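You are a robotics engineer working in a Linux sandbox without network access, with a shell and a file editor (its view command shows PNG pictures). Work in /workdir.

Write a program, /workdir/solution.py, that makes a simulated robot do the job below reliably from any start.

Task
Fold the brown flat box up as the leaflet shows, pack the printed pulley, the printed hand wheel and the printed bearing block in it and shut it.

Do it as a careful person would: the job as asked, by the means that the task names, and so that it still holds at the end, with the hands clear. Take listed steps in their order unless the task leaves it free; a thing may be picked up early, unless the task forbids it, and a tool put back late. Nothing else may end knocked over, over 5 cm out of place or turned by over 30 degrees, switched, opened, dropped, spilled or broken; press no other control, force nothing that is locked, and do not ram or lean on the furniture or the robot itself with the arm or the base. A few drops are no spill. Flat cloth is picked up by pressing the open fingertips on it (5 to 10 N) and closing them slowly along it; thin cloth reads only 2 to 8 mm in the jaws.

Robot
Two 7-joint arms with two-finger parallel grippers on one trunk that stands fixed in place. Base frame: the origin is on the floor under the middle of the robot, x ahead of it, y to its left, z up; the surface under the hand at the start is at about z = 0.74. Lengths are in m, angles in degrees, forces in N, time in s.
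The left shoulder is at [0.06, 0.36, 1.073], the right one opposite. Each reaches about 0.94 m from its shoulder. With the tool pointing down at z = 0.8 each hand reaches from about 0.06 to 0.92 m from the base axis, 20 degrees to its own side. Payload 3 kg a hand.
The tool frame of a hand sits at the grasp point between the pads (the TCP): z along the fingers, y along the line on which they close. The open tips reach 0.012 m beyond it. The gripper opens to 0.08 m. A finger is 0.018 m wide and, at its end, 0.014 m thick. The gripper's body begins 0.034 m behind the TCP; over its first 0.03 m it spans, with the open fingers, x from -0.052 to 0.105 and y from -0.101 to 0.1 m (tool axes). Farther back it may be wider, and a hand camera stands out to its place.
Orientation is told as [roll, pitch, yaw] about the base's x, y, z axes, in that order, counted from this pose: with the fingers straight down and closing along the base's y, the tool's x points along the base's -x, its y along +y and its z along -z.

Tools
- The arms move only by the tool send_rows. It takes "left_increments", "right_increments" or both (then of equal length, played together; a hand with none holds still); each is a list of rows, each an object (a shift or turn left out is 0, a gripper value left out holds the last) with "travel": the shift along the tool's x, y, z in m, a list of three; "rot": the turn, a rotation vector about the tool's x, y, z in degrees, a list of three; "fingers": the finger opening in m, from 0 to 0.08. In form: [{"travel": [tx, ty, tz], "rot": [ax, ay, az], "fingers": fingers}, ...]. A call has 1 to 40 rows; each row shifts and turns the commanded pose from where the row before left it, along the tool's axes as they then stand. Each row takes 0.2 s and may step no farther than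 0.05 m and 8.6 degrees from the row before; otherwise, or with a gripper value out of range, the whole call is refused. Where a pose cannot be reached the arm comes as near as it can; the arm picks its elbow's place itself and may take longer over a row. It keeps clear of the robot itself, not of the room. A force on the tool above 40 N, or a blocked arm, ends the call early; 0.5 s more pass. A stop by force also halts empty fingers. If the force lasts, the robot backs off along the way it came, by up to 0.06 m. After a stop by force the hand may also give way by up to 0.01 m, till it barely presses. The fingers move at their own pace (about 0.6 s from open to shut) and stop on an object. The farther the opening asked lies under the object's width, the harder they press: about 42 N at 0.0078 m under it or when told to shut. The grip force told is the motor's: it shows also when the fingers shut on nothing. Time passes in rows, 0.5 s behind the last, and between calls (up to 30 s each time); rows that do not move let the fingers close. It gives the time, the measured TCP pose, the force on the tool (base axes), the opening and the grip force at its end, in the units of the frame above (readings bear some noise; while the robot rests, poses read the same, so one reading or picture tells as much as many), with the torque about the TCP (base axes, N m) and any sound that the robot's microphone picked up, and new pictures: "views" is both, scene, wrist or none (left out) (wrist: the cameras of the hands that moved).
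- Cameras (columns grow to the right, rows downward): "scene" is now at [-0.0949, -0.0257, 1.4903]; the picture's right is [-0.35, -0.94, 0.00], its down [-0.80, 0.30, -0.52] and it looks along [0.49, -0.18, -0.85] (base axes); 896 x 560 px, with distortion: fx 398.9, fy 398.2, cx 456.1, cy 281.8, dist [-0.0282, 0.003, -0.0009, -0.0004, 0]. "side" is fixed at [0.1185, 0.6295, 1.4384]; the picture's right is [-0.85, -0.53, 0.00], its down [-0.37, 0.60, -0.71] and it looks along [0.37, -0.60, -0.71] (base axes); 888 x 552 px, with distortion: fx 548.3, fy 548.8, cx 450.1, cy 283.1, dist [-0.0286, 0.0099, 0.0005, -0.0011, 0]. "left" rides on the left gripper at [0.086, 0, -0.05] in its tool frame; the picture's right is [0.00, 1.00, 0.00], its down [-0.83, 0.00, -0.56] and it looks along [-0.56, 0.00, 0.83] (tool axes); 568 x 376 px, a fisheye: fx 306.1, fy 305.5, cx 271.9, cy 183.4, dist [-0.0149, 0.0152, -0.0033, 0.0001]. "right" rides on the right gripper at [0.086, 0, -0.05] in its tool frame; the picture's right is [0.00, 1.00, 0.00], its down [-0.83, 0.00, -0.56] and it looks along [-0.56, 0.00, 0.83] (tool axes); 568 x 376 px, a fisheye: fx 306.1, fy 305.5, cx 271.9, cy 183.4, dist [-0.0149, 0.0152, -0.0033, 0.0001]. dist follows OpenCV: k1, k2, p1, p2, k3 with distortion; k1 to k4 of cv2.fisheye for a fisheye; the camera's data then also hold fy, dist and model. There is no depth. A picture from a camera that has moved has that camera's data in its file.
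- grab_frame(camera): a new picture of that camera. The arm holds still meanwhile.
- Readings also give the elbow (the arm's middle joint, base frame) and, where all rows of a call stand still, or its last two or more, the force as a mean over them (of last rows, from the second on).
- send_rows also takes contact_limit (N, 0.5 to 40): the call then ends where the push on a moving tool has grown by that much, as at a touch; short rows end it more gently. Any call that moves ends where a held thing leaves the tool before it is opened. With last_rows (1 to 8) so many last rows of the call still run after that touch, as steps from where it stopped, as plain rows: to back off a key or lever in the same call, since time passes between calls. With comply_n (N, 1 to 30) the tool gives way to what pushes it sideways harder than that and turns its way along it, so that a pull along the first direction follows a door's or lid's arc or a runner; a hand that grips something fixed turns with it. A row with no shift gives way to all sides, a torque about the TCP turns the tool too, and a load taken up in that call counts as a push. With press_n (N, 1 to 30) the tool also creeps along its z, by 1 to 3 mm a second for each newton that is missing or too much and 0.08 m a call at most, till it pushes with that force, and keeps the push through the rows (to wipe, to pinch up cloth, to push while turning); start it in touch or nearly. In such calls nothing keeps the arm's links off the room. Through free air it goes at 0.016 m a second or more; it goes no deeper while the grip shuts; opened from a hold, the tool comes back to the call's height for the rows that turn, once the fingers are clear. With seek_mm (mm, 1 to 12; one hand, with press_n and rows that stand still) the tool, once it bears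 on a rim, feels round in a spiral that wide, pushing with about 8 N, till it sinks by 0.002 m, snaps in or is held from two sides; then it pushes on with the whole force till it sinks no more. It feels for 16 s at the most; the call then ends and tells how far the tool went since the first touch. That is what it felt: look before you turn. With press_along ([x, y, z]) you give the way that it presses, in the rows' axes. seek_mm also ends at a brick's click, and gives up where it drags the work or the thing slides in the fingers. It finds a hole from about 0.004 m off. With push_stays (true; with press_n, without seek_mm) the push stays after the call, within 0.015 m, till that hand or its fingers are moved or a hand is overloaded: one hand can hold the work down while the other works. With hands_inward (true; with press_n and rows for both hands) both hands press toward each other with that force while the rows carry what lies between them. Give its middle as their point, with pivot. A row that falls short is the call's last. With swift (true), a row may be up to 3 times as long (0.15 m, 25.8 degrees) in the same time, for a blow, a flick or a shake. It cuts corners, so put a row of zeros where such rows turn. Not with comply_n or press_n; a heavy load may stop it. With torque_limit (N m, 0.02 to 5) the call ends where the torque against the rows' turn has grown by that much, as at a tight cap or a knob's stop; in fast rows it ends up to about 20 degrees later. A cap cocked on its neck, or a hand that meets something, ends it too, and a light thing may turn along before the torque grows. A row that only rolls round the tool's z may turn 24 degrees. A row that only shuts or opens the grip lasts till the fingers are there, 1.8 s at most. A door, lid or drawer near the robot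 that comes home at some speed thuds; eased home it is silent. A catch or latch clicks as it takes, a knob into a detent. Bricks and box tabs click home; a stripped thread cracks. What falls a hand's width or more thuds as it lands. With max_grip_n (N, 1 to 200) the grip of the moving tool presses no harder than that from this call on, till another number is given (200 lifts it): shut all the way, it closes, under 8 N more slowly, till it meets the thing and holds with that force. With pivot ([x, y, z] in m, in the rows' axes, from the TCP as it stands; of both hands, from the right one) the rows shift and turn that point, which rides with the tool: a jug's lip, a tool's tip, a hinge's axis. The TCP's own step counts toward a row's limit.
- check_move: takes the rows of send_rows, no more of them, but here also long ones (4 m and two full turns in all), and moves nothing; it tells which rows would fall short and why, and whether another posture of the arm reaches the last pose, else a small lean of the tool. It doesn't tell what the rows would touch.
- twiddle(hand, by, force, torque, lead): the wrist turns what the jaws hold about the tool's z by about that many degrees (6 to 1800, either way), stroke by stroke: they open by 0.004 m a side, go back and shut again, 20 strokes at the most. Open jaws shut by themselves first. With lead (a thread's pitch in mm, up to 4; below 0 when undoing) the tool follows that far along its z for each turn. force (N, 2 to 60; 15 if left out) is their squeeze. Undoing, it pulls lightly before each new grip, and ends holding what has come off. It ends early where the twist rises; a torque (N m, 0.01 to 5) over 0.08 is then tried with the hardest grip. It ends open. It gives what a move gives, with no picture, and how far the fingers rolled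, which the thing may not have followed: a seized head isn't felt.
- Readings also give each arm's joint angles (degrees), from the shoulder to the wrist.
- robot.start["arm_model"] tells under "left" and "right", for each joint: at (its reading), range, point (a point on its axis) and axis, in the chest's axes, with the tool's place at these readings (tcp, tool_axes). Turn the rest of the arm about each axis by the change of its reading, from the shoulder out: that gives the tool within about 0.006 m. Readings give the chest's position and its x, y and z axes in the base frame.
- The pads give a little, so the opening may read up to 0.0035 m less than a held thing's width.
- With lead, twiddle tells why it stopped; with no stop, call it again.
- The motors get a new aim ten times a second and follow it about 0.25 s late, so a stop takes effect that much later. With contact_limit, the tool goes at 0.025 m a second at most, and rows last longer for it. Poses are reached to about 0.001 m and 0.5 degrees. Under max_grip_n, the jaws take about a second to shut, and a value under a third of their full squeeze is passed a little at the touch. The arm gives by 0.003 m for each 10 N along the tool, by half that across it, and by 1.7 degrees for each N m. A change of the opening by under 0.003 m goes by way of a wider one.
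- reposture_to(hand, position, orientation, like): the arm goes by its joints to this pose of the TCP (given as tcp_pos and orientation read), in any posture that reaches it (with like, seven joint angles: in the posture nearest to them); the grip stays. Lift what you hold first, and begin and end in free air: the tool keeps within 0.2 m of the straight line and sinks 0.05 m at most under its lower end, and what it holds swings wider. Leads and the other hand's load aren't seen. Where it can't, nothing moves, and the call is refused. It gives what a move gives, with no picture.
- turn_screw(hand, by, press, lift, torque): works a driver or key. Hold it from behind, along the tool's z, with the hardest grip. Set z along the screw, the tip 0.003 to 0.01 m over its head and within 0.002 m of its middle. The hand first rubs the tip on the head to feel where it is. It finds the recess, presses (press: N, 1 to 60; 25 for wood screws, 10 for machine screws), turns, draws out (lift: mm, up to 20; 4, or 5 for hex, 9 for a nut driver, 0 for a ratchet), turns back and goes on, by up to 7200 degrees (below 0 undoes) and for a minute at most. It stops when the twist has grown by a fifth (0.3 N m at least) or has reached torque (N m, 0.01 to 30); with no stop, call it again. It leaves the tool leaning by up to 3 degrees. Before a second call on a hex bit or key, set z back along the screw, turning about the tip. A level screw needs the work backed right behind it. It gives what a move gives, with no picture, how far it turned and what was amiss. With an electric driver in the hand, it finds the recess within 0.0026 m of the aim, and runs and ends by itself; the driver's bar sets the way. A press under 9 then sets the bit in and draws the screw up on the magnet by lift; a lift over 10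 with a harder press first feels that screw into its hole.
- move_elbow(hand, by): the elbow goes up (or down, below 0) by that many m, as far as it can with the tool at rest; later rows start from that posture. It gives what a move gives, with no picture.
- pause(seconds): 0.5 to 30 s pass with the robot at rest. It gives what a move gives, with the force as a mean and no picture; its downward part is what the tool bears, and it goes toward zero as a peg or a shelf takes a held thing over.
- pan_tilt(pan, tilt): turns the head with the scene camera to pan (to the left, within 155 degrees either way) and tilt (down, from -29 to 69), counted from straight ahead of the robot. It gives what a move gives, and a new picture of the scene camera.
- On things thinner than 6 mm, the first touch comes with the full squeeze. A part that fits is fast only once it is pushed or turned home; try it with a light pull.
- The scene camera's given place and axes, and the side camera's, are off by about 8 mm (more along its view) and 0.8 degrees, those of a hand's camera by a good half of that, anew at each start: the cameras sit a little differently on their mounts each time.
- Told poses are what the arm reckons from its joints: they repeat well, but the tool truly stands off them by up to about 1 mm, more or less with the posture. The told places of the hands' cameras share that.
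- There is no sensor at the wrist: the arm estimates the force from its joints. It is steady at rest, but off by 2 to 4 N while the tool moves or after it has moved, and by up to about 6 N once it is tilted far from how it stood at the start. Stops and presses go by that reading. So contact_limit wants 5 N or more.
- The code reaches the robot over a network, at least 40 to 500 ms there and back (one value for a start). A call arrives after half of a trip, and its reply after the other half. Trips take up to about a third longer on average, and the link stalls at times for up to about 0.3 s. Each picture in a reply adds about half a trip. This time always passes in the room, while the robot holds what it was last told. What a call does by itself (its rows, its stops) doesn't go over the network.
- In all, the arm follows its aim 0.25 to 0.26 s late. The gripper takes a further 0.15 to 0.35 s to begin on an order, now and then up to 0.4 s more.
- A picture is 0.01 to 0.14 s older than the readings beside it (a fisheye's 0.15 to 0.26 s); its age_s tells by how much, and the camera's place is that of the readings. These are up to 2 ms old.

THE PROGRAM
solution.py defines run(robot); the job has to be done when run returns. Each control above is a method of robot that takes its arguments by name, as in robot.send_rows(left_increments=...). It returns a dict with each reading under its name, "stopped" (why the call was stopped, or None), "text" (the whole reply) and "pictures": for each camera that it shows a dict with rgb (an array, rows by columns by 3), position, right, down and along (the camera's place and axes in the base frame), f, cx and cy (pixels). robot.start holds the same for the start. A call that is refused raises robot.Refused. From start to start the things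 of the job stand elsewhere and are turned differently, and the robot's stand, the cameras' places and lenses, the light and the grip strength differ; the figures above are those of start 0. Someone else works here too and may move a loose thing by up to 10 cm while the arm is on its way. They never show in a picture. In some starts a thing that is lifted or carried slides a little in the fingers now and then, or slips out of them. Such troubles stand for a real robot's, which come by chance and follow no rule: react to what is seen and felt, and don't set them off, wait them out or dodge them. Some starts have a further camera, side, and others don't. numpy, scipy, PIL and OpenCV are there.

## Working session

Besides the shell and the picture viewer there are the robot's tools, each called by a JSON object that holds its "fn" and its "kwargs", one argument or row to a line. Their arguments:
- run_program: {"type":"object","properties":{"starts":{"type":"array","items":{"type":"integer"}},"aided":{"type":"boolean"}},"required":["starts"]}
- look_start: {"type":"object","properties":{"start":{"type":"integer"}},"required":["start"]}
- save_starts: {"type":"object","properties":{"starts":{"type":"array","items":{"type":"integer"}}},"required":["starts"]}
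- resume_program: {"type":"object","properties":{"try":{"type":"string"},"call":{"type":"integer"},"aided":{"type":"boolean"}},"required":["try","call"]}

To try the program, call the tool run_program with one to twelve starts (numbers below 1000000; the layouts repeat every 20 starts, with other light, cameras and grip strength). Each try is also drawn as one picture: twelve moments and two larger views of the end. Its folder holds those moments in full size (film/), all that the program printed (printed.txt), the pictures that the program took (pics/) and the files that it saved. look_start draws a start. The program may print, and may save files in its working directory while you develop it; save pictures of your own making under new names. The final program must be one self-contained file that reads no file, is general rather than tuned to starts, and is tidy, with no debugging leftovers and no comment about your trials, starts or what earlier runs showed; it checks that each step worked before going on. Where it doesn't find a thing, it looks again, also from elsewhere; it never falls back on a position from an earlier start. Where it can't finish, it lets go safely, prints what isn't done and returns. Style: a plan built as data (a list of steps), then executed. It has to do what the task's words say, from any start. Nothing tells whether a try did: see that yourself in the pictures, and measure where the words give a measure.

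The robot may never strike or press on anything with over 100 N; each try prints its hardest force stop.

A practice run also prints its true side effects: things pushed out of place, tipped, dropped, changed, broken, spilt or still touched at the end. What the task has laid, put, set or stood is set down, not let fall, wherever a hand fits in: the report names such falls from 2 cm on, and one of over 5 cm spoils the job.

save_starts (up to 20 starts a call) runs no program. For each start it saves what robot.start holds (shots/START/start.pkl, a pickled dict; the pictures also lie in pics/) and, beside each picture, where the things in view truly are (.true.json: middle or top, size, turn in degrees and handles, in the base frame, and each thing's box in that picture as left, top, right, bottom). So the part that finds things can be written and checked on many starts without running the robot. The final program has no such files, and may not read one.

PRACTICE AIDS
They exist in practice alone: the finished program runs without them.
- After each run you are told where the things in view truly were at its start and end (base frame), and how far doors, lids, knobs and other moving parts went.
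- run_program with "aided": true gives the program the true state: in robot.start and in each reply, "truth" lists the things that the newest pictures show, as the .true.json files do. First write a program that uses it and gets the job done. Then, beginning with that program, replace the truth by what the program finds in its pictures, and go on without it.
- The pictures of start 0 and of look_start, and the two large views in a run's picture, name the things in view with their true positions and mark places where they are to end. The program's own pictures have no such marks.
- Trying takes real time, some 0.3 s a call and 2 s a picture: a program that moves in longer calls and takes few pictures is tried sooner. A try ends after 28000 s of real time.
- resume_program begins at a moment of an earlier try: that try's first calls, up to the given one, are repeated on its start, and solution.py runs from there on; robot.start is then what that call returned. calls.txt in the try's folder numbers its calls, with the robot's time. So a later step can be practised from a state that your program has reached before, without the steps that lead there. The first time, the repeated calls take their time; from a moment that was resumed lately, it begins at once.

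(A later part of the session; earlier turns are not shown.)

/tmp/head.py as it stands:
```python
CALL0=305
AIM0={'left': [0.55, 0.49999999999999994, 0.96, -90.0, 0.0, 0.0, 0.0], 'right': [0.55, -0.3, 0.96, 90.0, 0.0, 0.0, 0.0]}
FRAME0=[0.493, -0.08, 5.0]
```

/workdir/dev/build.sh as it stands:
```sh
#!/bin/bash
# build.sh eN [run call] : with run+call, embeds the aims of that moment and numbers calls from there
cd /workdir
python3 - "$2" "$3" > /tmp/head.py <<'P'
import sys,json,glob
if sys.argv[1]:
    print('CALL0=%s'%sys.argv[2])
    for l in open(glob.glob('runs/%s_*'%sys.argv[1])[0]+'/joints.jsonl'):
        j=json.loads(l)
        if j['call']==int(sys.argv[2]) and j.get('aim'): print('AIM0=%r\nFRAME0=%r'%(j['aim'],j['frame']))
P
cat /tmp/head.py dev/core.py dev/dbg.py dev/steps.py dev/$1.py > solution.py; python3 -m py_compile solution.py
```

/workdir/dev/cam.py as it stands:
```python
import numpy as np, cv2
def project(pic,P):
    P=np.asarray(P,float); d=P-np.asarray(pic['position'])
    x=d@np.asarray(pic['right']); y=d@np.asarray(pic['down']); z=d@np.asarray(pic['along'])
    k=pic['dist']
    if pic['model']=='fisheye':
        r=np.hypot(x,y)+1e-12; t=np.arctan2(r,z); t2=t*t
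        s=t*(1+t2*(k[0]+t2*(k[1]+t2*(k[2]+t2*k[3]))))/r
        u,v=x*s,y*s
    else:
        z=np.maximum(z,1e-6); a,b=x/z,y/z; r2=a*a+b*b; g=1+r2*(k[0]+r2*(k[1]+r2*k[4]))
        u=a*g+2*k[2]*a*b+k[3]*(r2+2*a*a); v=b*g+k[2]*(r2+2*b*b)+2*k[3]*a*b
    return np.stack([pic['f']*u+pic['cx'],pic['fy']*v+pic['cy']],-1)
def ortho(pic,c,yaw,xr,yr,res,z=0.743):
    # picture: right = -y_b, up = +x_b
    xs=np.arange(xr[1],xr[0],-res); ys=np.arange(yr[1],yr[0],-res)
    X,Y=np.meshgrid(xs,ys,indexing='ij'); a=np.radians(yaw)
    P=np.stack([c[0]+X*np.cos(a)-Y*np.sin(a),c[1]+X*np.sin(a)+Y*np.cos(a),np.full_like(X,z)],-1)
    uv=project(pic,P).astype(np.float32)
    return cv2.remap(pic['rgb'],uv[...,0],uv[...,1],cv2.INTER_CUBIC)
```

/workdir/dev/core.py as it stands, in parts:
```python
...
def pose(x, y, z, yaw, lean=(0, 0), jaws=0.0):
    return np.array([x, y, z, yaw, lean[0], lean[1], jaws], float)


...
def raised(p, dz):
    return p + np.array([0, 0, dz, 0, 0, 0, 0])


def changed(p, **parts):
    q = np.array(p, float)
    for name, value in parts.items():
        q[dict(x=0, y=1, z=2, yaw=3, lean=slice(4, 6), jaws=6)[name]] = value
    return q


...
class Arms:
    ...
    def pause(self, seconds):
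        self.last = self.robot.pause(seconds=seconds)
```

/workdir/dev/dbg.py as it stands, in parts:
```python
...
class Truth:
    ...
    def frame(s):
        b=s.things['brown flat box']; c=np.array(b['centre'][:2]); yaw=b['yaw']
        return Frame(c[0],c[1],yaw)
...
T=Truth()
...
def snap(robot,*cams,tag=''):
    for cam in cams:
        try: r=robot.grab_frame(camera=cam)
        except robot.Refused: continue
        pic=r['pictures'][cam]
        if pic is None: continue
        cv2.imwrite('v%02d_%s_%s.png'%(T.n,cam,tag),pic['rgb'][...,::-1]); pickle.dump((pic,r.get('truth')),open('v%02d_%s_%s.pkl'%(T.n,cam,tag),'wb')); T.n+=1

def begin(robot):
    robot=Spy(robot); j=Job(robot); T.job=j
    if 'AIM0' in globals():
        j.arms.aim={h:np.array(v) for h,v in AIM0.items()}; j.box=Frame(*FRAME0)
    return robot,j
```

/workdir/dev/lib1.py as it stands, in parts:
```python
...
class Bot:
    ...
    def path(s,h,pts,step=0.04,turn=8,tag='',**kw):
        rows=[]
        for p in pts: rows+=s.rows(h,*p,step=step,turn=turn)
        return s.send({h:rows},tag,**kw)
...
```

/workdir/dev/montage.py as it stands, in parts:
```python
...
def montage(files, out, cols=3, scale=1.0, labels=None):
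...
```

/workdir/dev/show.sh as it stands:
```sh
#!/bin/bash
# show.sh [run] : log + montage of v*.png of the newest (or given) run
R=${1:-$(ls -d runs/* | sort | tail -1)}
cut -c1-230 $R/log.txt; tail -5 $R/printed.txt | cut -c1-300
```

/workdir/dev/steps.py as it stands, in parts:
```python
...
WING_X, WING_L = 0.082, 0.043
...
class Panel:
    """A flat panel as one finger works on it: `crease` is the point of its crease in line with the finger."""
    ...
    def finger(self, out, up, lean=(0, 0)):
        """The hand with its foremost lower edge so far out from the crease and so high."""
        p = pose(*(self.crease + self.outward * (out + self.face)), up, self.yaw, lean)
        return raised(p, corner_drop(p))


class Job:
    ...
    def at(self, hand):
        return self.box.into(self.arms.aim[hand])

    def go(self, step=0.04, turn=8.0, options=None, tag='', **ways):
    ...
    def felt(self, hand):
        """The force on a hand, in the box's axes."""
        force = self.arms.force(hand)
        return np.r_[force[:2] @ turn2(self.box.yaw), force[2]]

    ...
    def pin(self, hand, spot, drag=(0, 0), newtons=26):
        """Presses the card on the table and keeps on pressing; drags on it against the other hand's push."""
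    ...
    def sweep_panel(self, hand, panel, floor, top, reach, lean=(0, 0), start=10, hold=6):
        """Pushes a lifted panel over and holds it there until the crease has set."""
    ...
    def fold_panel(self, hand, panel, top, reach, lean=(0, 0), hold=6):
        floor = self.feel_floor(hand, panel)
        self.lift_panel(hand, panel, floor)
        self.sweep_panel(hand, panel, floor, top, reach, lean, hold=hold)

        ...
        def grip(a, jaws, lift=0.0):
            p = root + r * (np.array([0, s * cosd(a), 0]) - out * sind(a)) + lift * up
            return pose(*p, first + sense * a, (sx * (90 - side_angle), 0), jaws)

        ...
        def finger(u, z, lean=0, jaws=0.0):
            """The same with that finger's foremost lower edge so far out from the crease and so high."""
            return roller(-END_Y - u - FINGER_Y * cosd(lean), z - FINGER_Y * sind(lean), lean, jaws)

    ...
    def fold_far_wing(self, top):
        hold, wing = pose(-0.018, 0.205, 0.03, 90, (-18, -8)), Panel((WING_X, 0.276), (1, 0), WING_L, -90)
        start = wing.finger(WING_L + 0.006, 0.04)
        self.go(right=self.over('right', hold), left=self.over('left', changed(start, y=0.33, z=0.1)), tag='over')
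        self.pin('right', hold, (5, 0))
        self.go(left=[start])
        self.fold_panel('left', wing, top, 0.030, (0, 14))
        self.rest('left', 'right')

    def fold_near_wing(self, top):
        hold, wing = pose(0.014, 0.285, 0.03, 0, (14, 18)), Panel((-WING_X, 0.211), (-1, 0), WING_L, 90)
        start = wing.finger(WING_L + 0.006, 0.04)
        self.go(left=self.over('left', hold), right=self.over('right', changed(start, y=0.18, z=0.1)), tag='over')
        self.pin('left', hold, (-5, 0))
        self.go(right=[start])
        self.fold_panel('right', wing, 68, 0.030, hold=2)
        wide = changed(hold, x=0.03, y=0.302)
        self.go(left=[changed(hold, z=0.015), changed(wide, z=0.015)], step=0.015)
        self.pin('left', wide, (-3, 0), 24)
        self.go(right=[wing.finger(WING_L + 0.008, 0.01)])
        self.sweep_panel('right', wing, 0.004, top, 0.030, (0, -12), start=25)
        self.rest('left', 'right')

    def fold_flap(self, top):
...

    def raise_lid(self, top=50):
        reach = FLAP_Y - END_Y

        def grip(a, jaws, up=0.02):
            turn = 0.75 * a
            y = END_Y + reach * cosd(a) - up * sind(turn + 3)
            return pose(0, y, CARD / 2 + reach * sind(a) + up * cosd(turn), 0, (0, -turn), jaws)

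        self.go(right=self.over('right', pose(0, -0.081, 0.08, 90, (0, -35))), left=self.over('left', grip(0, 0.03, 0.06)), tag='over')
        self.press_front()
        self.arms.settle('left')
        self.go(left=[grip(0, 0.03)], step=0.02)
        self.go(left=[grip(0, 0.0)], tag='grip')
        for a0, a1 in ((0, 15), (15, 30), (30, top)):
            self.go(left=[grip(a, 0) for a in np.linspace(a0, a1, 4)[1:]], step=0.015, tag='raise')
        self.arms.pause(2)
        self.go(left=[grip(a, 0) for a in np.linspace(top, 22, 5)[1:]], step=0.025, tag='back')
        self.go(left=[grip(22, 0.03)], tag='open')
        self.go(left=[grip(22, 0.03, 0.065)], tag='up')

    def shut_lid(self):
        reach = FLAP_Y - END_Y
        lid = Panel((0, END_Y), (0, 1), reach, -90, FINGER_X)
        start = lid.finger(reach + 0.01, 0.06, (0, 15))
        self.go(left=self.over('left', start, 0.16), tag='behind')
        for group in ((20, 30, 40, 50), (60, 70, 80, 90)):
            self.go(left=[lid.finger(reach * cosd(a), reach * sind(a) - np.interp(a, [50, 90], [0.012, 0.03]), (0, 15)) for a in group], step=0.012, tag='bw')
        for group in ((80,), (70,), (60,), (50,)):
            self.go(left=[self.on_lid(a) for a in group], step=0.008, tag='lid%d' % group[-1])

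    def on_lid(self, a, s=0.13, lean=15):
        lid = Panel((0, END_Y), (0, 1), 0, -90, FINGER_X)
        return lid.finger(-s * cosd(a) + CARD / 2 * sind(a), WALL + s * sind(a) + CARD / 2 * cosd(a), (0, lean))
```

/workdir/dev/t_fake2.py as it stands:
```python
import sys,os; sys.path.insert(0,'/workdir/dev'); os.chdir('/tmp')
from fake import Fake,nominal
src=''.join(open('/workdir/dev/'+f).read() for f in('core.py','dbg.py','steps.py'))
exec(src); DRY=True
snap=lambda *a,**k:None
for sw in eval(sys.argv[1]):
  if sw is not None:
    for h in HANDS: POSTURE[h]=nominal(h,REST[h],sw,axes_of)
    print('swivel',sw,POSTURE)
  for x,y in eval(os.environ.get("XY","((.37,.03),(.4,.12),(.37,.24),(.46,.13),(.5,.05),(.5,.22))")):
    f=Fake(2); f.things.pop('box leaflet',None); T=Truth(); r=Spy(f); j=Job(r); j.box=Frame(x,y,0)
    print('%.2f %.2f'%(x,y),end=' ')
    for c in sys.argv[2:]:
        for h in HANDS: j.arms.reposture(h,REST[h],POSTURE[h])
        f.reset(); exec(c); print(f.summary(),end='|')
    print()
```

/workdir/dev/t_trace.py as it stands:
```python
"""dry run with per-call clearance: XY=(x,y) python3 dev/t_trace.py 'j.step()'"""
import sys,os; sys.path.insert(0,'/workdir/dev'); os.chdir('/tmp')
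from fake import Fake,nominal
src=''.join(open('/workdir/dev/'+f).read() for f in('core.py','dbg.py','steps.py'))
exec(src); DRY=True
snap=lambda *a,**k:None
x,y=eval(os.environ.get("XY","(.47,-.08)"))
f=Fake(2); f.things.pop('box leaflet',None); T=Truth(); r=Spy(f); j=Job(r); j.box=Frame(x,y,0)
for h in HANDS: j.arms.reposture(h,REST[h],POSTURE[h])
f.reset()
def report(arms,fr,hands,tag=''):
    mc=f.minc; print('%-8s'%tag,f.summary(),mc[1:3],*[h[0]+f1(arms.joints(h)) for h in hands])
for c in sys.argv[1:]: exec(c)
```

{"fn": "resume_program", "kwargs": {
  "try": "037_start2",
  "call": 307,
  "aided": true
}}

```text
start 2: the program ran to its end; ended at 576 s after 23 calls; force stops 0; side effects: flat box roll is still touched; picture: runs/038_start2/film.png
truly, at the start (base frame, m): brown flat box middle [0.466, 0.125, 0.741], turned 25.0 degrees; printed pulley middle [0.415, -0.152, 0.75], turned 15.0 degrees; brown flat box inside top [0.465, 0.127, 0.743], turned 25.0 degrees; printed hand wheel middle [0.559, -0.13, 0.75], turned 149.0 degrees; printed bearing block middle [0.698, -0.115, 0.75], turned -3.0 degrees; brown flat box right side middle [0.568, 0.172, 0.741], turned to -0.0 degrees (shut 90.0, open 0.0); brown flat box right back ear middle [0.519, 0.278, 0.741], turned to 0.0 degrees (shut 90.0, open 0.0); brown flat box back wall middle [0.417, 0.232, 0.741], turned to -0.0 degrees (shut 90.0, open 0.0); brown flat box right front ear middle [0.616, 0.065, 0.741], turned to -0.0 degrees (shut 90.0, open 0.0); brown flat box front wall middle [0.514, 0.018, 0.741], turned to -0.0 degrees (shut 90.0, open 0.0); cloth tray middle [0.6, -0.36, 0.76], turned -90.0 degrees; brown flat box right lid wing middle [0.462, 0.379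, 0.741], turned to 0.0 degrees (shut 90.0, open 0.0); brown flat box wall top middle [0.526, -0.008, 0.741], turned to -0.0 degrees (shut 90.0, open 0.0); brown flat box left side middle [0.364, 0.078, 0.741], turned to 0.0 degrees (shut 90.0, open 0.0); brown flat box lid middle [0.37, 0.334, 0.741], turned to -0.0 degrees (shut 90.0, open 0.0); brown flat box left back ear middle [0.315, 0.185, 0.741], turned to 0.0 degrees (shut 90.0, open 0.0)
truly, at the end (base frame, m): brown flat box middle [0.493, -0.082, 0.741], turned 6.0 degrees; printed pulley middle [0.451, -0.06, 0.753], turned 18.0 degrees; brown flat box inside top [0.493, -0.08, 0.743], turned 6.0 degrees; printed hand wheel middle [0.532, -0.052, 0.753], turned 153.0 degrees; printed bearing block middle [0.496, -0.108, 0.753], turned 5.0 degrees; brown flat box wall top middle [0.501, -0.17, 0.793], turned to 86.8 degrees (shut 90.0, open 0.0); brown flat box inner wall middle [0.501, -0.166, 0.768], turned to 92.4 degrees (shut 90.0, open 0.0); brown flat box front wall middle [0.502, -0.173, 0.767], turned to 89.4 degrees (shut 90.0, open 0.0); brown flat box right side middle [0.579, -0.073, 0.767], turned to 89.0 degrees (shut 90.0, open 0.0); brown flat box left side middle [0.406, -0.09, 0.767], turned to 89.0 degrees (shut 90.0, open 0.0); brown flat box right back ear middle [0.542, 0.013, 0.767], turned to 86.3 degrees (shut 90.0, open 0.0); brown flat box left back ear middle [0.426, 0.002, 0.767], turned to 87.2 degrees (shut 90.0, open 0.0); brown flat box back wall middle [0.482, 0.034, 0.746], turned to 11.2 degrees (shut 90.0, open 0.0); cloth tray middle [0.6, -0.36, 0.76], turned -90.0 degrees; brown flat box lid middle [0.471, 0.144, 0.767], turned to -1.1 degrees (shut 90.0, open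 0.0); brown flat box right lid wing middle [0.555, 0.152, 0.787], turned to 82.4 degrees (shut 90.0, open 0.0)
truly, parts that move: brown flat box right side turns from 90 (shut) to 0 (open) degrees: -0 at the start, -0 to 89.1 on the way, 89 at the end; brown flat box right back ear turns from 90 (shut) to 0 (open) degrees: 0 at the start, 0 to 86.5 on the way, 86.3 at the end; brown flat box back wall turns from 90 (shut) to 0 (open) degrees: -0 at the start, -0.1 to 11.2 on the way, 11.2 at the end; brown flat box right front ear turns from 90 (shut) to 0 (open) degrees: -0 at the start, -0 to -0 on the way, -0 at the end; brown flat box front wall turns from 90 (shut) to 0 (open) degrees: -0 at the start, -0 to 89.5 on the way, 89.4 at the end; brown flat box right lid wing turns from 90 (shut) to 0 (open) degrees: 0 at the start, 0 to 140.7 on the way, 82.4 at the end; brown flat box wall top turns from 90 (shut) to 0 (open) degrees: -0 at the start, -0 to 86.8 on the way, 86.8 at the end; brown flat box left side turns from 90 (shut) to 0 (open) degrees: 0 at the start, 0 to 89.1 on the way, 89 at the end
```

```bash
cd /workdir; dev/show.sh
```

```text
c307 t542 over R[0.0 -80.9 80.2] e[0.0 0.1 0.2] F[0 -1 0] L[0.1 312.0 61.9] e[0.1 -0.5 0.4] F[1 -1 1] w29.9  | Lbe=87 Lfe=90 Ls=89 Lw=76 Rbe=86 Rs=89 Rw=82 box=[0 0 0] y0 t0 flap=94 fw=89 in=92 top=87
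c309 t544 press R[-0.2 -81.0 59.3] e[2.1 0.7 6.7] F[2 2 15]  | box=[0 0 1] y0 t0
c311 t547 grip L[0.1 315.3 21.3] e[0.1 0.6 -0.2] F[1 1 1] w2.5  | flap=91
c312 t548 raise L[-0.5 303.9 79.1] e[-0.5 0.7 0.0] F[0 1 -2] w2.5  | box=[0 0 1] y0 t1 flap=85 lid=8
c313 t550 raise L[-0.3 277.7 132.4] e[-0.3 0.6 0.4] F[-0 2 -0] w2.5  | box=[0 0 2] y0 t1 flap=80 lid=14
c314 t552 raise L[0.1 223.4 189.4] e[0.1 0.8 0.3] F[-0 1 -2] w2.5  | box=[0 0 2] y-1 t1 flap=75
c316 t557 back L[0.2 292.6 105.1] e[0.2 -0.1 0.5] F[0 -0 1] w2.5  | box=[-0 -1 1] y0 t0 flap=84 lid=3
c317 t558 open L[0.0 292.6 105.2] e[0.0 -0.1 0.6] F[1 -1 0] w29.7  | box=[-0 -1 0] y0 t0 lid=-2
c318 t560 up L[1.2 278.5 147.9] e[1.2 0.8 0.1] F[1 -1 0] w29.7  | 
c319 t563 behind L[0.9 334.0 62.8] e[0.9 -0.7 0.5] F[0 -0 2]  | box=[-0 -1 1] y0 t0
c320 t567 bw L[0.8 244.2 162.0] e[0.8 -0.4 0.0] F[-1 0 -1]  | box=[-0 -1 0] y0 t0 flap=94 lid=-1
c321 t571 bw L[0.5 100.4 196.8] e[0.5 -0.2 0.4] F[0 -1 1]  | bw=11
c322 t572 lid80 L[0.8 79.8 183.3] e[0.8 0.3 0.2] F[0 0 0]  | 
c323 t574 lid70 L[1.1 57.6 178.2] e[1.1 0.0 0.7] F[-1 1 1]  | 
c324 t575 lid60 L[0.9 37.0 168.2] e[0.9 0.1 0.1] F[-1 -1 -0]  | 
c325 t576 lid50 L[1.1 18.6 156.0] e[1.1 0.4 0.6] F[-1 -1 0]  | 
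```

View /workdir/runs/038_start2/film.png

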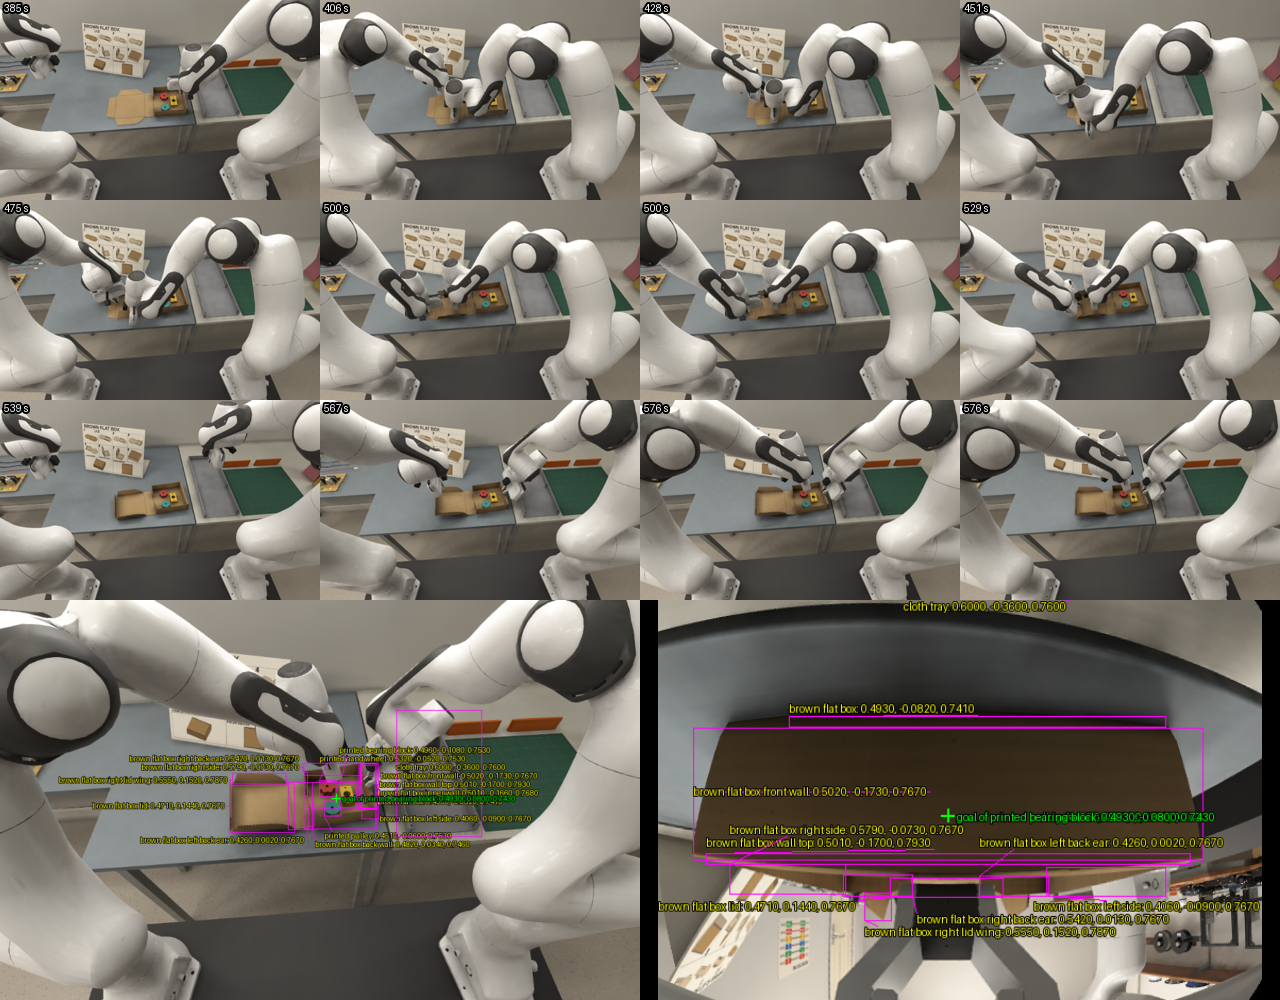

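```bash
cd /workdir; python3 - <<'P'
s=open('dev/steps.py').read()
s=s.replace("def raise_lid(self, top=50):","def raise_lid(self, top=62):").replace("turn = 0.75 * a","turn = 0.72 * a")
s=s.replace("np.linspace(top, 22, 5)[1:]], step=0.025, tag='back')","np.linspace(top, 18, 5)[1:]], step=0.025, tag='back')").replace("grip(22, 0.03)","grip(18, 0.03)").replace("grip(22, 0.03, 0.065)","grip(18, 0.03, 0.065)")
s=s.replace("start = lid.finger(reach + 0.01, 0.06, (0, 15))","start = lid.finger(reach + 0.01, 0.03, (0, 15))").replace("for group in ((20, 30, 40, 50), (60, 70, 80, 90)):","for group in ((11, 16, 21), (26, 33, 40, 50), (60, 70, 80, 90)):")
open('dev/steps.py','w').write(s)
P
XY="(.493,-.081)" python3 dev/t_trace.py "j.raise_lid()" "j.shut_lid()" | cut -c1-130 | sed -n 4,8p; dev/build.sh e8 037 307
```

```text
raise    c273 a273 f244 s 0 j30 w 16 (np.int64(38), np.int64(29)) l[15 13 4 143 -23 30 39]
raise    c207 a207 f190 s 0 j32 w 33 (np.int64(38), np.int64(29)) l[21 9 5 137 -28 48 48]
raise    c 34 a 34 f 46 s 0 j40 w 52 (np.int64(38), np.int64(23)) l[34 19 10 111 -33 86 58]
back     c 66 a 66 f 73 s 0 j32 w 33 (np.int64(38), np.int64(23)) l[16 12 4 142 -24 33 41]
open     c260 a260 f234 s 0 j32 w 33 (np.int64(38), np.int64(29)) l[16 12 4 142 -24 33 41]
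```

{"fn": "resume_program", "kwargs": {
  "try": "037_start2",
  "call": 307,
  "aided": true
}}

```text
start 2: the program ran to its end; ended at 577 s after 24 calls; force stops 0; side effects: flat box roll is still touched; flat box lid is still touched; picture: runs/039_start2/film.png
truly, at the start (base frame, m): brown flat box middle [0.466, 0.125, 0.741], turned 25.0 degrees; printed pulley middle [0.415, -0.152, 0.75], turned 15.0 degrees; brown flat box inside top [0.465, 0.127, 0.743], turned 25.0 degrees; printed hand wheel middle [0.559, -0.13, 0.75], turned 149.0 degrees; printed bearing block middle [0.698, -0.115, 0.75], turned -3.0 degrees; brown flat box right side middle [0.568, 0.172, 0.741], turned to -0.0 degrees (shut 90.0, open 0.0); brown flat box right back ear middle [0.519, 0.278, 0.741], turned to 0.0 degrees (shut 90.0, open 0.0); brown flat box back wall middle [0.417, 0.232, 0.741], turned to -0.0 degrees (shut 90.0, open 0.0); brown flat box right front ear middle [0.616, 0.065, 0.741], turned to -0.0 degrees (shut 90.0, open 0.0); brown flat box front wall middle [0.514, 0.018, 0.741], turned to -0.0 degrees (shut 90.0, open 0.0); cloth tray middle [0.6, -0.36, 0.76], turned -90.0 degrees; brown flat box right lid wing middle [0.462, 0.379, 0.741], turned to 0.0 degrees (shut 90.0, open 0.0); brown flat box wall top middle [0.526, -0.008, 0.741], turned to -0.0 degrees (shut 90.0, open 0.0); brown flat box left side middle [0.364, 0.078, 0.741], turned to 0.0 degrees (shut 90.0, open 0.0); brown flat box lid middle [0.37, 0.334, 0.741], turned to -0.0 degrees (shut 90.0, open 0.0); brown flat box left back ear middle [0.315, 0.185, 0.741], turned to 0.0 degrees (shut 90.0, open 0.0)
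truly, at the end (base frame, m): brown flat box middle [0.493, -0.082, 0.741], turned 5.0 degrees; printed pulley middle [0.451, -0.06, 0.753], turned 18.0 degrees; printed hand wheel middle [0.532, -0.053, 0.753], turned 152.0 degrees; printed bearing block middle [0.497, -0.109, 0.753], turned 5.0 degrees; brown flat box wall top middle [0.501, -0.171, 0.793], turned to 86.8 degrees (shut 90.0, open 0.0); brown flat box inner wall middle [0.501, -0.167, 0.768], turned to 92.4 degrees (shut 90.0, open 0.0); brown flat box front wall middle [0.502, -0.174, 0.767], turned to 89.5 degrees (shut 90.0, open 0.0); brown flat box lid middle [0.49, -0.045, 0.861], turned to 37.4 degrees (shut 90.0, open 0.0); brown flat box lid flap middle [0.496, -0.113, 0.915], turned to 94.5 degrees (shut 90.0, open 0.0); brown flat box right lid wing middle [0.575, -0.054, 0.851], turned to 82.4 degrees (shut 90.0, open 0.0); brown flat box left lid wing middle [0.405, -0.07, 0.852], turned to 75.4 degrees (shut 90.0, open 0.0); brown flat box right side middle [0.58, -0.074, 0.767], turned to 89.0 degrees (shut 90.0, open 0.0); brown flat box left side middle [0.407, -0.091, 0.767], turned to 89.0 degrees (shut 90.0, open 0.0); brown flat box back wall middle [0.484, 0.009, 0.767], turned to 90.5 degrees (shut 90.0, open 0.0); brown flat box left back ear middle [0.427, 0.0, 0.767], turned to 90.0 degrees (shut 90.0, open 0.0); brown flat box right back ear middle [0.543, 0.011, 0.767], turned to 90.0 degrees (shut 90.0, open 0.0)
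truly, parts that move: brown flat box right side turns from 90 (shut) to 0 (open) degrees: -0 at the start, -0 to 89 on the way, 89 at the end; brown flat box right back ear turns from 90 (shut) to 0 (open) degrees: 0 at the start, 0 to 90 on the way, 90 at the end; brown flat box back wall turns from 90 (shut) to 0 (open) degrees: -0 at the start, -0 to 90.5 on the way, 90.5 at the end; brown flat box right front ear turns from 90 (shut) to 0 (open) degrees: -0 at the start, -0 to -0 on the way, -0 at the end; brown flat box front wall turns from 90 (shut) to 0 (open) degrees: -0 at the start, -0 to 89.5 on the way, 89.5 at the end; brown flat box right lid wing turns from 90 (shut) to 0 (open) degrees: 0 at the start, 0 to 82.4 on the way, 82.4 at the end; brown flat box wall top turns from 90 (shut) to 0 (open) degrees: -0 at the start, -0 to 86.8 on the way, 86.8 at the end; brown flat box left side turns from 90 (shut) to 0 (open) degrees: 0 at the start, 0 to 89 on the way, 89 at the end
```

```bash
cd /workdir; dev/show.sh
```

```text
c309 t542 over R[0.1 -80.2 80.1] e[0.1 0.8 0.1] F[1 -1 0] L[-1.0 313.8 61.9] e[-1.0 1.3 0.4] F[1 -1 -1] w29.9  | Lbe=87 Ls=89 Lw=76 Rbe=86 Rs=89 Rw=82 box=[0 0 0] y0 t0 flap=94 fw=89 in=92 top=87
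c311 t545 press R[0.3 -81.9 59.1] e[2.6 -0.1 6.5] F[1 2 15]  | box=[0 0 1] y0 t0
c313 t547 grip L[-0.8 314.8 20.9] e[-0.8 0.2 -0.6] F[1 3 1] w2.5  | flap=90
c314 t549 raise L[-0.8 303.5 78.8] e[-0.8 0.2 -0.3] F[-1 1 -2] w2.5  | box=[-0 -1 2] y0 t1 flap=85 lid=8
c315 t550 raise L[-0.6 277.5 131.7] e[-0.6 0.1 -0.4] F[1 3 -0] w2.5  | box=[-0 -1 2] y-1 t1 flap=79 lid=15
c316 t553 raise L[-0.6 182.0 212.7] e[-0.6 -0.1 -0.9] F[-2 1 -2] w2.5  | box=[-0 -1 1] y-1 t0 flap=70
c318 t557 back L[-0.7 298.9 89.8] e[-0.7 -0.4 -0.4] F[-2 -2 -1] w2.5  | box=[-0 -1 0] y0 t0 flap=84 lid=2
c319 t559 open L[-0.4 298.8 89.7] e[-0.4 -0.4 -0.5] F[0 -1 -1] w29.7  | box=[-0 -1 0] y-1 t0
c320 t560 up L[-0.7 286.7 133.6] e[-0.7 -0.2 -0.5] F[1 -1 -1] w29.7  | 
c321 t564 behind L[-0.6 334.5 32.2] e[-0.6 -0.2 -0.1] F[-0 -1 2]  | 
c322 t565 bw L[-0.8 309.6 70.2] e[-0.8 -0.2 -0.4] F[1 0 0]  | flap=94
c323 t568 bw L[-0.1 245.1 161.5] e[-0.1 0.4 -0.5] F[1 2 -1]  | box=[-0 -1 1] y-1 t0 lid=10
c324 t572 bw L[0.0 100.9 196.2] e[0.0 0.3 -0.2] F[1 1 0]  | Lbe=89 bw=76 lid=18
c325 t573 lid80 L[-0.3 79.9 183.1] e[-0.3 0.4 -0.0] F[-0 1 1]  | bw=84 lid=17
c326 t574 lid70 L[-0.4 57.5 177.4] e[-0.4 -0.1 -0.1] F[0 0 0]  | Lbe=90 bw=90 lid=18
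c327 t576 lid60 L[-0.7 36.6 168.0] e[-0.7 -0.3 -0.2] F[1 0 0]  | lid=28
c328 t577 lid50 L[-0.3 18.5 154.9] e[-0.3 0.4 -0.5] F[0 1 1]  | box=[-0 -1 0] y-1 t0 lid=37
```

```bash
cd /workdir; cat > dev/e9.py <<'P'

def run(robot):
    robot,j=begin(robot); snap(robot,'scene')
    j.go(left=[j.on_lid(45,0.125)],step=0.008,tag='lid45')
    p=j.at('right'); j.go(right=[raised(p,0.015),changed(p,y=-0.16,z=0.09)],step=0.015,tag='leave')
    j.go(right=[pose(0,-0.22,0.10,90,(0,-30),0.08)])
    for a in (40,35,30,25,20,15,10,5,0):
        j.go(left=[j.on_lid(a,0.125,10)],step=0.004,tag='lid%d'%a)
        if a in (30,15,0): snap(robot,'right','scene')
        if j.felt('left')[2]>18: break
    j.arms.pause(8)
    j.go(left=[raised(j.at('left'),0.01)],step=0.002,tag='ease')
    j.go(left=[raised(j.at('left'),0.1)],step=0.005,tag='off'); snap(robot,'right','scene'); j.arms.pause(5); report(j.arms,j.box,[])
P
dev/build.sh e9 039 328
```

```text
(no output)
```

{"fn": "resume_program", "kwargs": {
  "try": "039_start2",
  "call": 328,
  "aided": true
}}

```text
start 2: the program crashed; ended at 585 s after 7 calls; force stops 1, the hardest at 40 N; side effects: flat box lid is still touched; picture: runs/040_start2/film.png
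truly, at the start (base frame, m): brown flat box middle [0.466, 0.125, 0.741], turned 25.0 degrees; printed pulley middle [0.415, -0.152, 0.75], turned 15.0 degrees; brown flat box inside top [0.465, 0.127, 0.743], turned 25.0 degrees; printed hand wheel middle [0.559, -0.13, 0.75], turned 149.0 degrees; printed bearing block middle [0.698, -0.115, 0.75], turned -3.0 degrees; brown flat box right side middle [0.568, 0.172, 0.741], turned to -0.0 degrees (shut 90.0, open 0.0); brown flat box right back ear middle [0.519, 0.278, 0.741], turned to 0.0 degrees (shut 90.0, open 0.0); brown flat box back wall middle [0.417, 0.232, 0.741], turned to -0.0 degrees (shut 90.0, open 0.0); brown flat box right front ear middle [0.616, 0.065, 0.741], turned to -0.0 degrees (shut 90.0, open 0.0); brown flat box front wall middle [0.514, 0.018, 0.741], turned to -0.0 degrees (shut 90.0, open 0.0); cloth tray middle [0.6, -0.36, 0.76], turned -90.0 degrees; brown flat box right lid wing middle [0.462, 0.379, 0.741], turned to 0.0 degrees (shut 90.0, open 0.0); brown flat box wall top middle [0.526, -0.008, 0.741], turned to -0.0 degrees (shut 90.0, open 0.0); brown flat box left side middle [0.364, 0.078, 0.741], turned to 0.0 degrees (shut 90.0, open 0.0); brown flat box lid middle [0.37, 0.334, 0.741], turned to -0.0 degrees (shut 90.0, open 0.0); brown flat box left back ear middle [0.315, 0.185, 0.741], turned to 0.0 degrees (shut 90.0, open 0.0)
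truly, at the end (base frame, m): brown flat box middle [0.499, -0.116, 0.741], turned 6.0 degrees; printed pulley middle [0.457, -0.091, 0.753], turned 19.0 degrees; brown flat box inside top [0.499, -0.114, 0.743], turned 6.0 degrees; printed hand wheel middle [0.538, -0.083, 0.753], turned 153.0 degrees; printed bearing block middle [0.503, -0.141, 0.753], turned 5.0 degrees; brown flat box lid middle [0.496, -0.082, 0.858], turned to 40.2 degrees (shut 90.0, open 0.0); brown flat box lid flap middle [0.503, -0.152, 0.909], turned to 94.3 degrees (shut 90.0, open 0.0); brown flat box left lid wing middle [0.41, -0.108, 0.848], turned to 73.9 degrees (shut 90.0, open 0.0); brown flat box right lid wing middle [0.582, -0.09, 0.848], turned to 82.5 degrees (shut 90.0, open 0.0); brown flat box wall top middle [0.509, -0.204, 0.793], turned to 86.8 degrees (shut 90.0, open 0.0); brown flat box back wall middle [0.49, -0.025, 0.767], turned to 90.5 degrees (shut 90.0, open 0.0); brown flat box front wall middle [0.509, -0.208, 0.767], turned to 89.4 degrees (shut 90.0, open 0.0); brown flat box inner wall middle [0.508, -0.2, 0.768], turned to 92.4 degrees (shut 90.0, open 0.0); brown flat box left back ear middle [0.432, -0.035, 0.768], turned to 90.0 degrees (shut 90.0, open 0.0); brown flat box right back ear middle [0.548, -0.022, 0.767], turned to 90.0 degrees (shut 90.0, open 0.0); brown flat box left side middle [0.413, -0.125, 0.767], turned to 88.9 degrees (shut 90.0, open 0.0)
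truly, parts that move: brown flat box right side turns from 90 (shut) to 0 (open) degrees: -0 at the start, -0 to 89 on the way, 89 at the end; brown flat box right back ear turns from 90 (shut) to 0 (open) degrees: 0 at the start, 0 to 90.1 on the way, 90 at the end; brown flat box back wall turns from 90 (shut) to 0 (open) degrees: -0 at the start, -0 to 90.5 on the way, 90.5 at the end; brown flat box right front ear turns from 90 (shut) to 0 (open) degrees: -0 at the start, -0 to -0 on the way, -0 at the end; brown flat box front wall turns from 90 (shut) to 0 (open) degrees: -0 at the start, -0 to 89.5 on the way, 89.4 at the end; brown flat box right lid wing turns from 90 (shut) to 0 (open) degrees: 0 at the start, 0 to 82.9 on the way, 82.5 at the end; brown flat box wall top turns from 90 (shut) to 0 (open) degrees: -0 at the start, -0 to 86.8 on the way, 86.8 at the end; brown flat box left side turns from 90 (shut) to 0 (open) degrees: 0 at the start, 0 to 89 on the way, 88.9 at the end
Traceback (most recent call last):
  File "solution.py", line 645, in run
    j.go(left=[j.on_lid(a,0.125,10)],step=0.004,tag='lid%d'%a)
    ~~~~^^^^^^^^^^^^^^^^^^^^^^^^^^^^^^^^^^^^^^^^^^^^^^^^^^^^^^
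  File "solution.py", line 278, in go
    raise Trouble('a move was cut short')
<run_path>.Trouble: a move was cut short
```

```bash
cd /workdir; dev/show.sh; cat dev/montage.py
```

```text
c330 t578 lid45 L[0.1 14.4 147.5] e[0.1 1.2 3.2] F[-2 5 8]  | Lbe=90 Ls=89 Lw=75 Rbe=90 Rs=89 Rw=83 box=[-0 -1 0] y-1 t0 bw=90 flap=94 fw=90 in=92 lid=41 top=87
c331 t580 leave R[-2.5 -160.1 91.0] e[-0.2 -0.1 1.0] F[1 -0 -0]  | box=[-0 -2 0] y-1 t0
c333 t583 lid40 L[1.0 5.5 141.5] e[1.0 -0.4 5.9] F[-1 1 12]  | Lw=74 box=[1 -16 0] y0 t0
c334 t584 lid35 L[0.7 -0.8 134.1] e[0.7 0.2 7.1] F[-1 2 14]  | box=[2 -28 0] y0 t0
c335 t585 lid30 L[0.6 -2.9 131.6] e[0.0 0.0 0.0] F[-1 -0 2] STOP stopped in row 3 (left hand): the force on the tool passed its limit at 40 N (the readings are from after the  | box=[2 -35 0] y0 t0
    j.go(left=[j.on_lid(a,0.125,10)],step=0.004,tag='lid%d'%a)
    ~~~~^^^^^^^^^^^^^^^^^^^^^^^^^^^^^^^^^^^^^^^^^^^^^^^^^^^^^^
  File "solution.py", line 278, in go
    raise Trouble('a move was cut short')
<run_path>.Trouble: a move was cut short
import sys, cv2, numpy as np
def montage(files, out, cols=3, scale=1.0, labels=None):
    ims=[cv2.imread(f) if isinstance(f,str) else f for f in files]
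    ims=[cv2.resize(i,None,fx=scale,fy=scale,interpolation=cv2.INTER_AREA if scale<1 else cv2.INTER_CUBIC) for i in ims]
    h=max(i.shape[0] for i in ims); w=max(i.shape[1] for i in ims)
    rows=(len(ims)+cols-1)//cols
    M=np.zeros((rows*h,cols*w,3),np.uint8)
    for k,i in enumerate(ims):
        r,c=divmod(k,cols)
        M[r*h:r*h+i.shape[0],c*w:c*w+i.shape[1]]=i
        if labels: cv2.putText(M,str(labels[k]),(c*w+5,r*h+20),0,0.6,(0,255,255),2)
    cv2.imwrite(out,M)
if __name__=='__main__':
    montage(sys.argv[4:],sys.argv[1],int(sys.argv[2]),float(sys.argv[3]),[f.split('/')[-1] for f in sys.argv[4:]])
```

```bash
cd /workdir; ls runs/011_start10/*.pkl runs/002_start0/*.pkl; python3 - <<'P'
import pickle,sys,numpy as np,cv2,glob
sys.path.insert(0,'dev')
from cam import *
for f in sorted(glob.glob('runs/011_start10/v*.pkl')):
    pic,tr=pickle.load(open(f,'rb'))
    b=[t for t in tr if t['name']=='brown flat box']
    print(f,np.round(pic['position'],3),np.round(pic['along'],2),b[0]['centre'] if b else None,b[0]['yaw'] if b else None)
P
```

```text
runs/002_start0/blank0.pkl
runs/002_start0/blank1.pkl
runs/002_start0/blank2.pkl
runs/002_start0/blank3.pkl
runs/002_start0/leaf0.pkl
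runs/002_start0/leaf1.pkl
runs/002_start0/leaf2.pkl
runs/002_start0/leaf3.pkl
runs/002_start0/leaf4.pkl
runs/002_start0/leaf5.pkl
runs/002_start0/leaf6.pkl
runs/002_start0/scene.pkl
runs/002_start0/side.pkl
runs/011_start10/v00_scene_.pkl
runs/011_start10/v01_left_.pkl
runs/011_start10/v02_left_.pkl
runs/011_start10/v03_left_.pkl
runs/011_start10/v04_right_.pkl
runs/011_start10/v05_right_.pkl
runs/011_start10/v06_left_.pkl
runs/011_start10/v07_side_.pkl
runs/011_start10/v08_scene_.pklTraceback (most recent call last):
  File "<stdin>", line 5, in <module>
ValueError: too many values to unpack (expected 2)
```

```bash
cd /workdir; python3 - <<'P'
import pickle,sys,numpy as np,cv2,glob,json
sys.path.insert(0,'dev')
from cam import *
from montage import montage
th=json.load(open('shots/10/pics/000_scene.true.json'))['things']; b=[t for t in th if t['name']=='brown flat box'][0]; print(b)
ims=[]
for f in sorted(glob.glob('runs/011_start10/v0[1-6]*.pkl')):
    pic=pickle.load(open(f,'rb'))
    if not isinstance(pic,dict): pic=pic[0]
    print(f,np.round(pic['position'],3),np.round(pic['along'],2))
    ims.append(ortho(pic,b['centre'],b['yaw'],(-.16,.16),(-.22,.38),.001)[...,::-1].copy())
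montage(ims,'dev/m0.png',2)
P
```

```text
{'name': 'brown flat box', 'centre': [0.456, 0.218, 0.741], 'size': [0.173, 0.183, 0.003], 'yaw': -20.0, 'tilt': 0, 'foot_top_z': [0.74, 0.743], 'box': [363, 211, 486, 309]}
runs/011_start10/v01_left_.pkl [0.439 0.352 0.999] [ 0.27 -0.09 -0.96]
runs/011_start10/v02_left_.pkl [0.524 0.406 0.98 ] [-0.09 -0.27 -0.96]
runs/011_start10/v03_left_.pkl [0.599 0.613 0.98 ] [-0.09 -0.26 -0.96]
runs/011_start10/v04_right_.pkl [0.379 0.182 1.001] [ 0.26 -0.1  -0.96]
runs/011_start10/v05_right_.pkl [0.404 0.077 0.981] [ 0.09  0.26 -0.96]
runs/011_start10/v06_left_.pkl [0.474 0.567 0.903] [-0.08 -0.56 -0.83]
```

View /workdir/dev/m0.png

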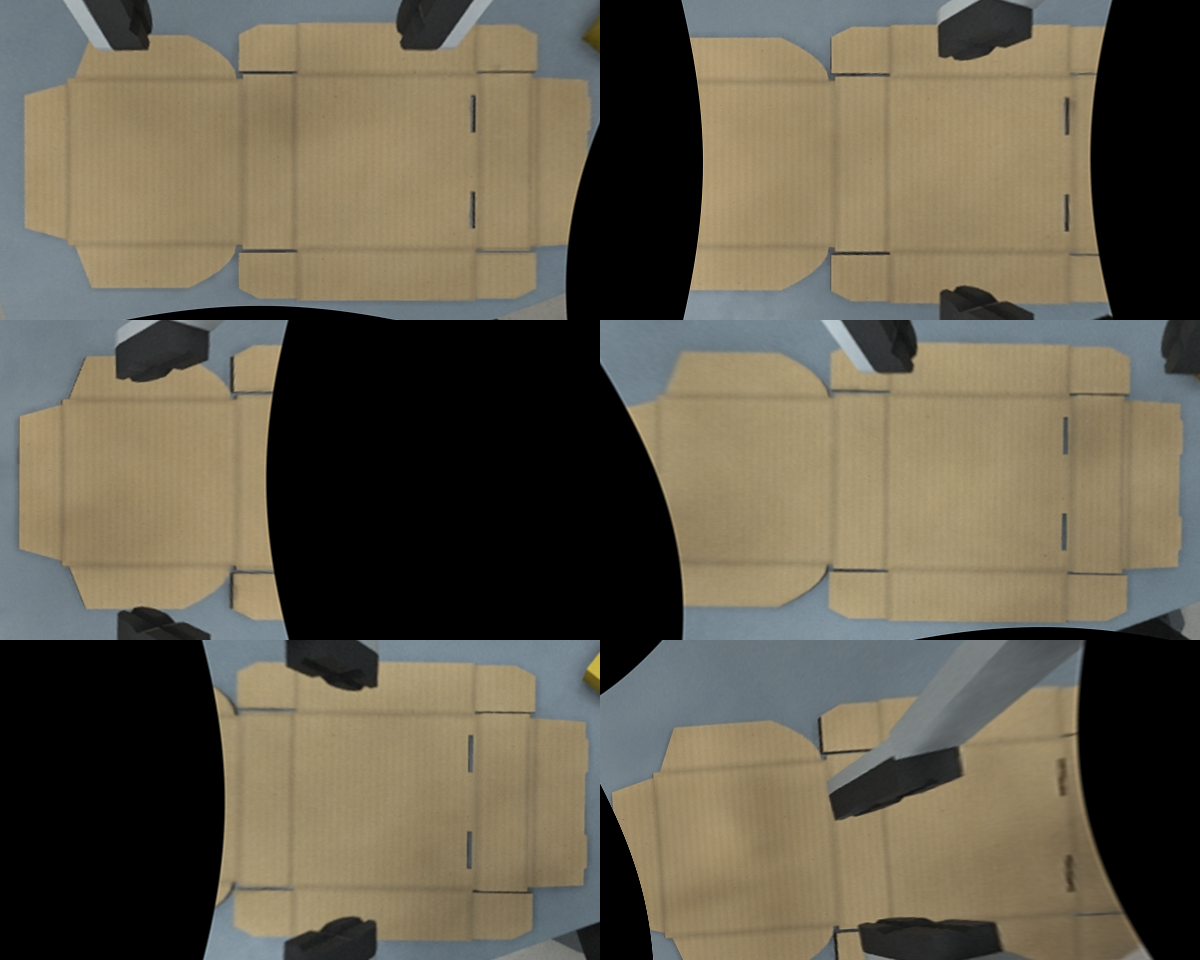

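```bash
cd /workdir
python3 - <<'P'
s=open('dev/steps.py').read()
s=s.replace("self.fold_panel('left', wing, top, 0.030, (0, 14))","self.fold_panel('left', wing, top, 0.034, (0, 14))")
s=s.replace("self.pin('left', wide, (-3, 0), 24)","self.pin('left', wide, (-3, 0), 28)").replace("self.sweep_panel('right', wing, 0.004, top, 0.030, (0, -12), start=25)","self.sweep_panel('right', Panel((-WING_X, 0.218), (-1, 0), WING_L, 90), 0.004, top, 0.035, (0, -14), start=25)")
s=s.replace("self.go(right=[wing.finger(WING_L + 0.008, 0.01)])","self.go(right=[changed(wing.finger(WING_L + 0.008, 0.01), y=0.218)])")
open('dev/steps.py','w').write(s)
P
XY="((.469,-.079),(.38,-.09))" python3 dev/t_fake2.py "(None,)" "j.fold_far_wing(150)" "j.fold_near_wing(154)" "j.fold_flap(112)"
```

```text
0.47 -0.08 c 34 a 57 f 14 s 0 j33 w  7|c  2 a 55 f 15 s 0 j29 w 11|c 28 a 34 f 30 s 0 j15 w  4|
0.38 -0.09 c 34 a 57 f 20 s 0 j22 w  3|c  2 a 51 f 13 s 0 j19 w  5|c 29 a 34 f 36 s 0 j 0 w -5|
```

```bash
cd /workdir; python3 - <<'P'
s=open('dev/steps.py').read()
s=s.replace("0.218","0.214").replace("0.035, (0, -14), start=25)","0.035, (0, -18), start=25)")
open('dev/steps.py','w').write(s)
P
XY="((.469,-.079),(.38,-.09))" python3 dev/t_fake2.py "(None,)" "j.fold_near_wing(154)"
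cat > dev/e6.py <<'P'

def run(robot):
    robot,j=begin(robot); snap(robot,'scene'); j.box=T.frame()
    j.fold_far_wing(150); snap(robot,'scene'); j.box=T.frame()
    j.fold_near_wing(154); snap(robot,'scene'); j.box=T.frame()
    j.fold_flap(114); snap(robot,'scene','side'); report(j.arms,j.box,[])
P
dev/build.sh e6 032 221
```

```text
0.47 -0.08 c  9 a 55 f 15 s 0 j29 w  6|
0.38 -0.09 c 10 a 51 f 13 s 0 j19 w -1|
```

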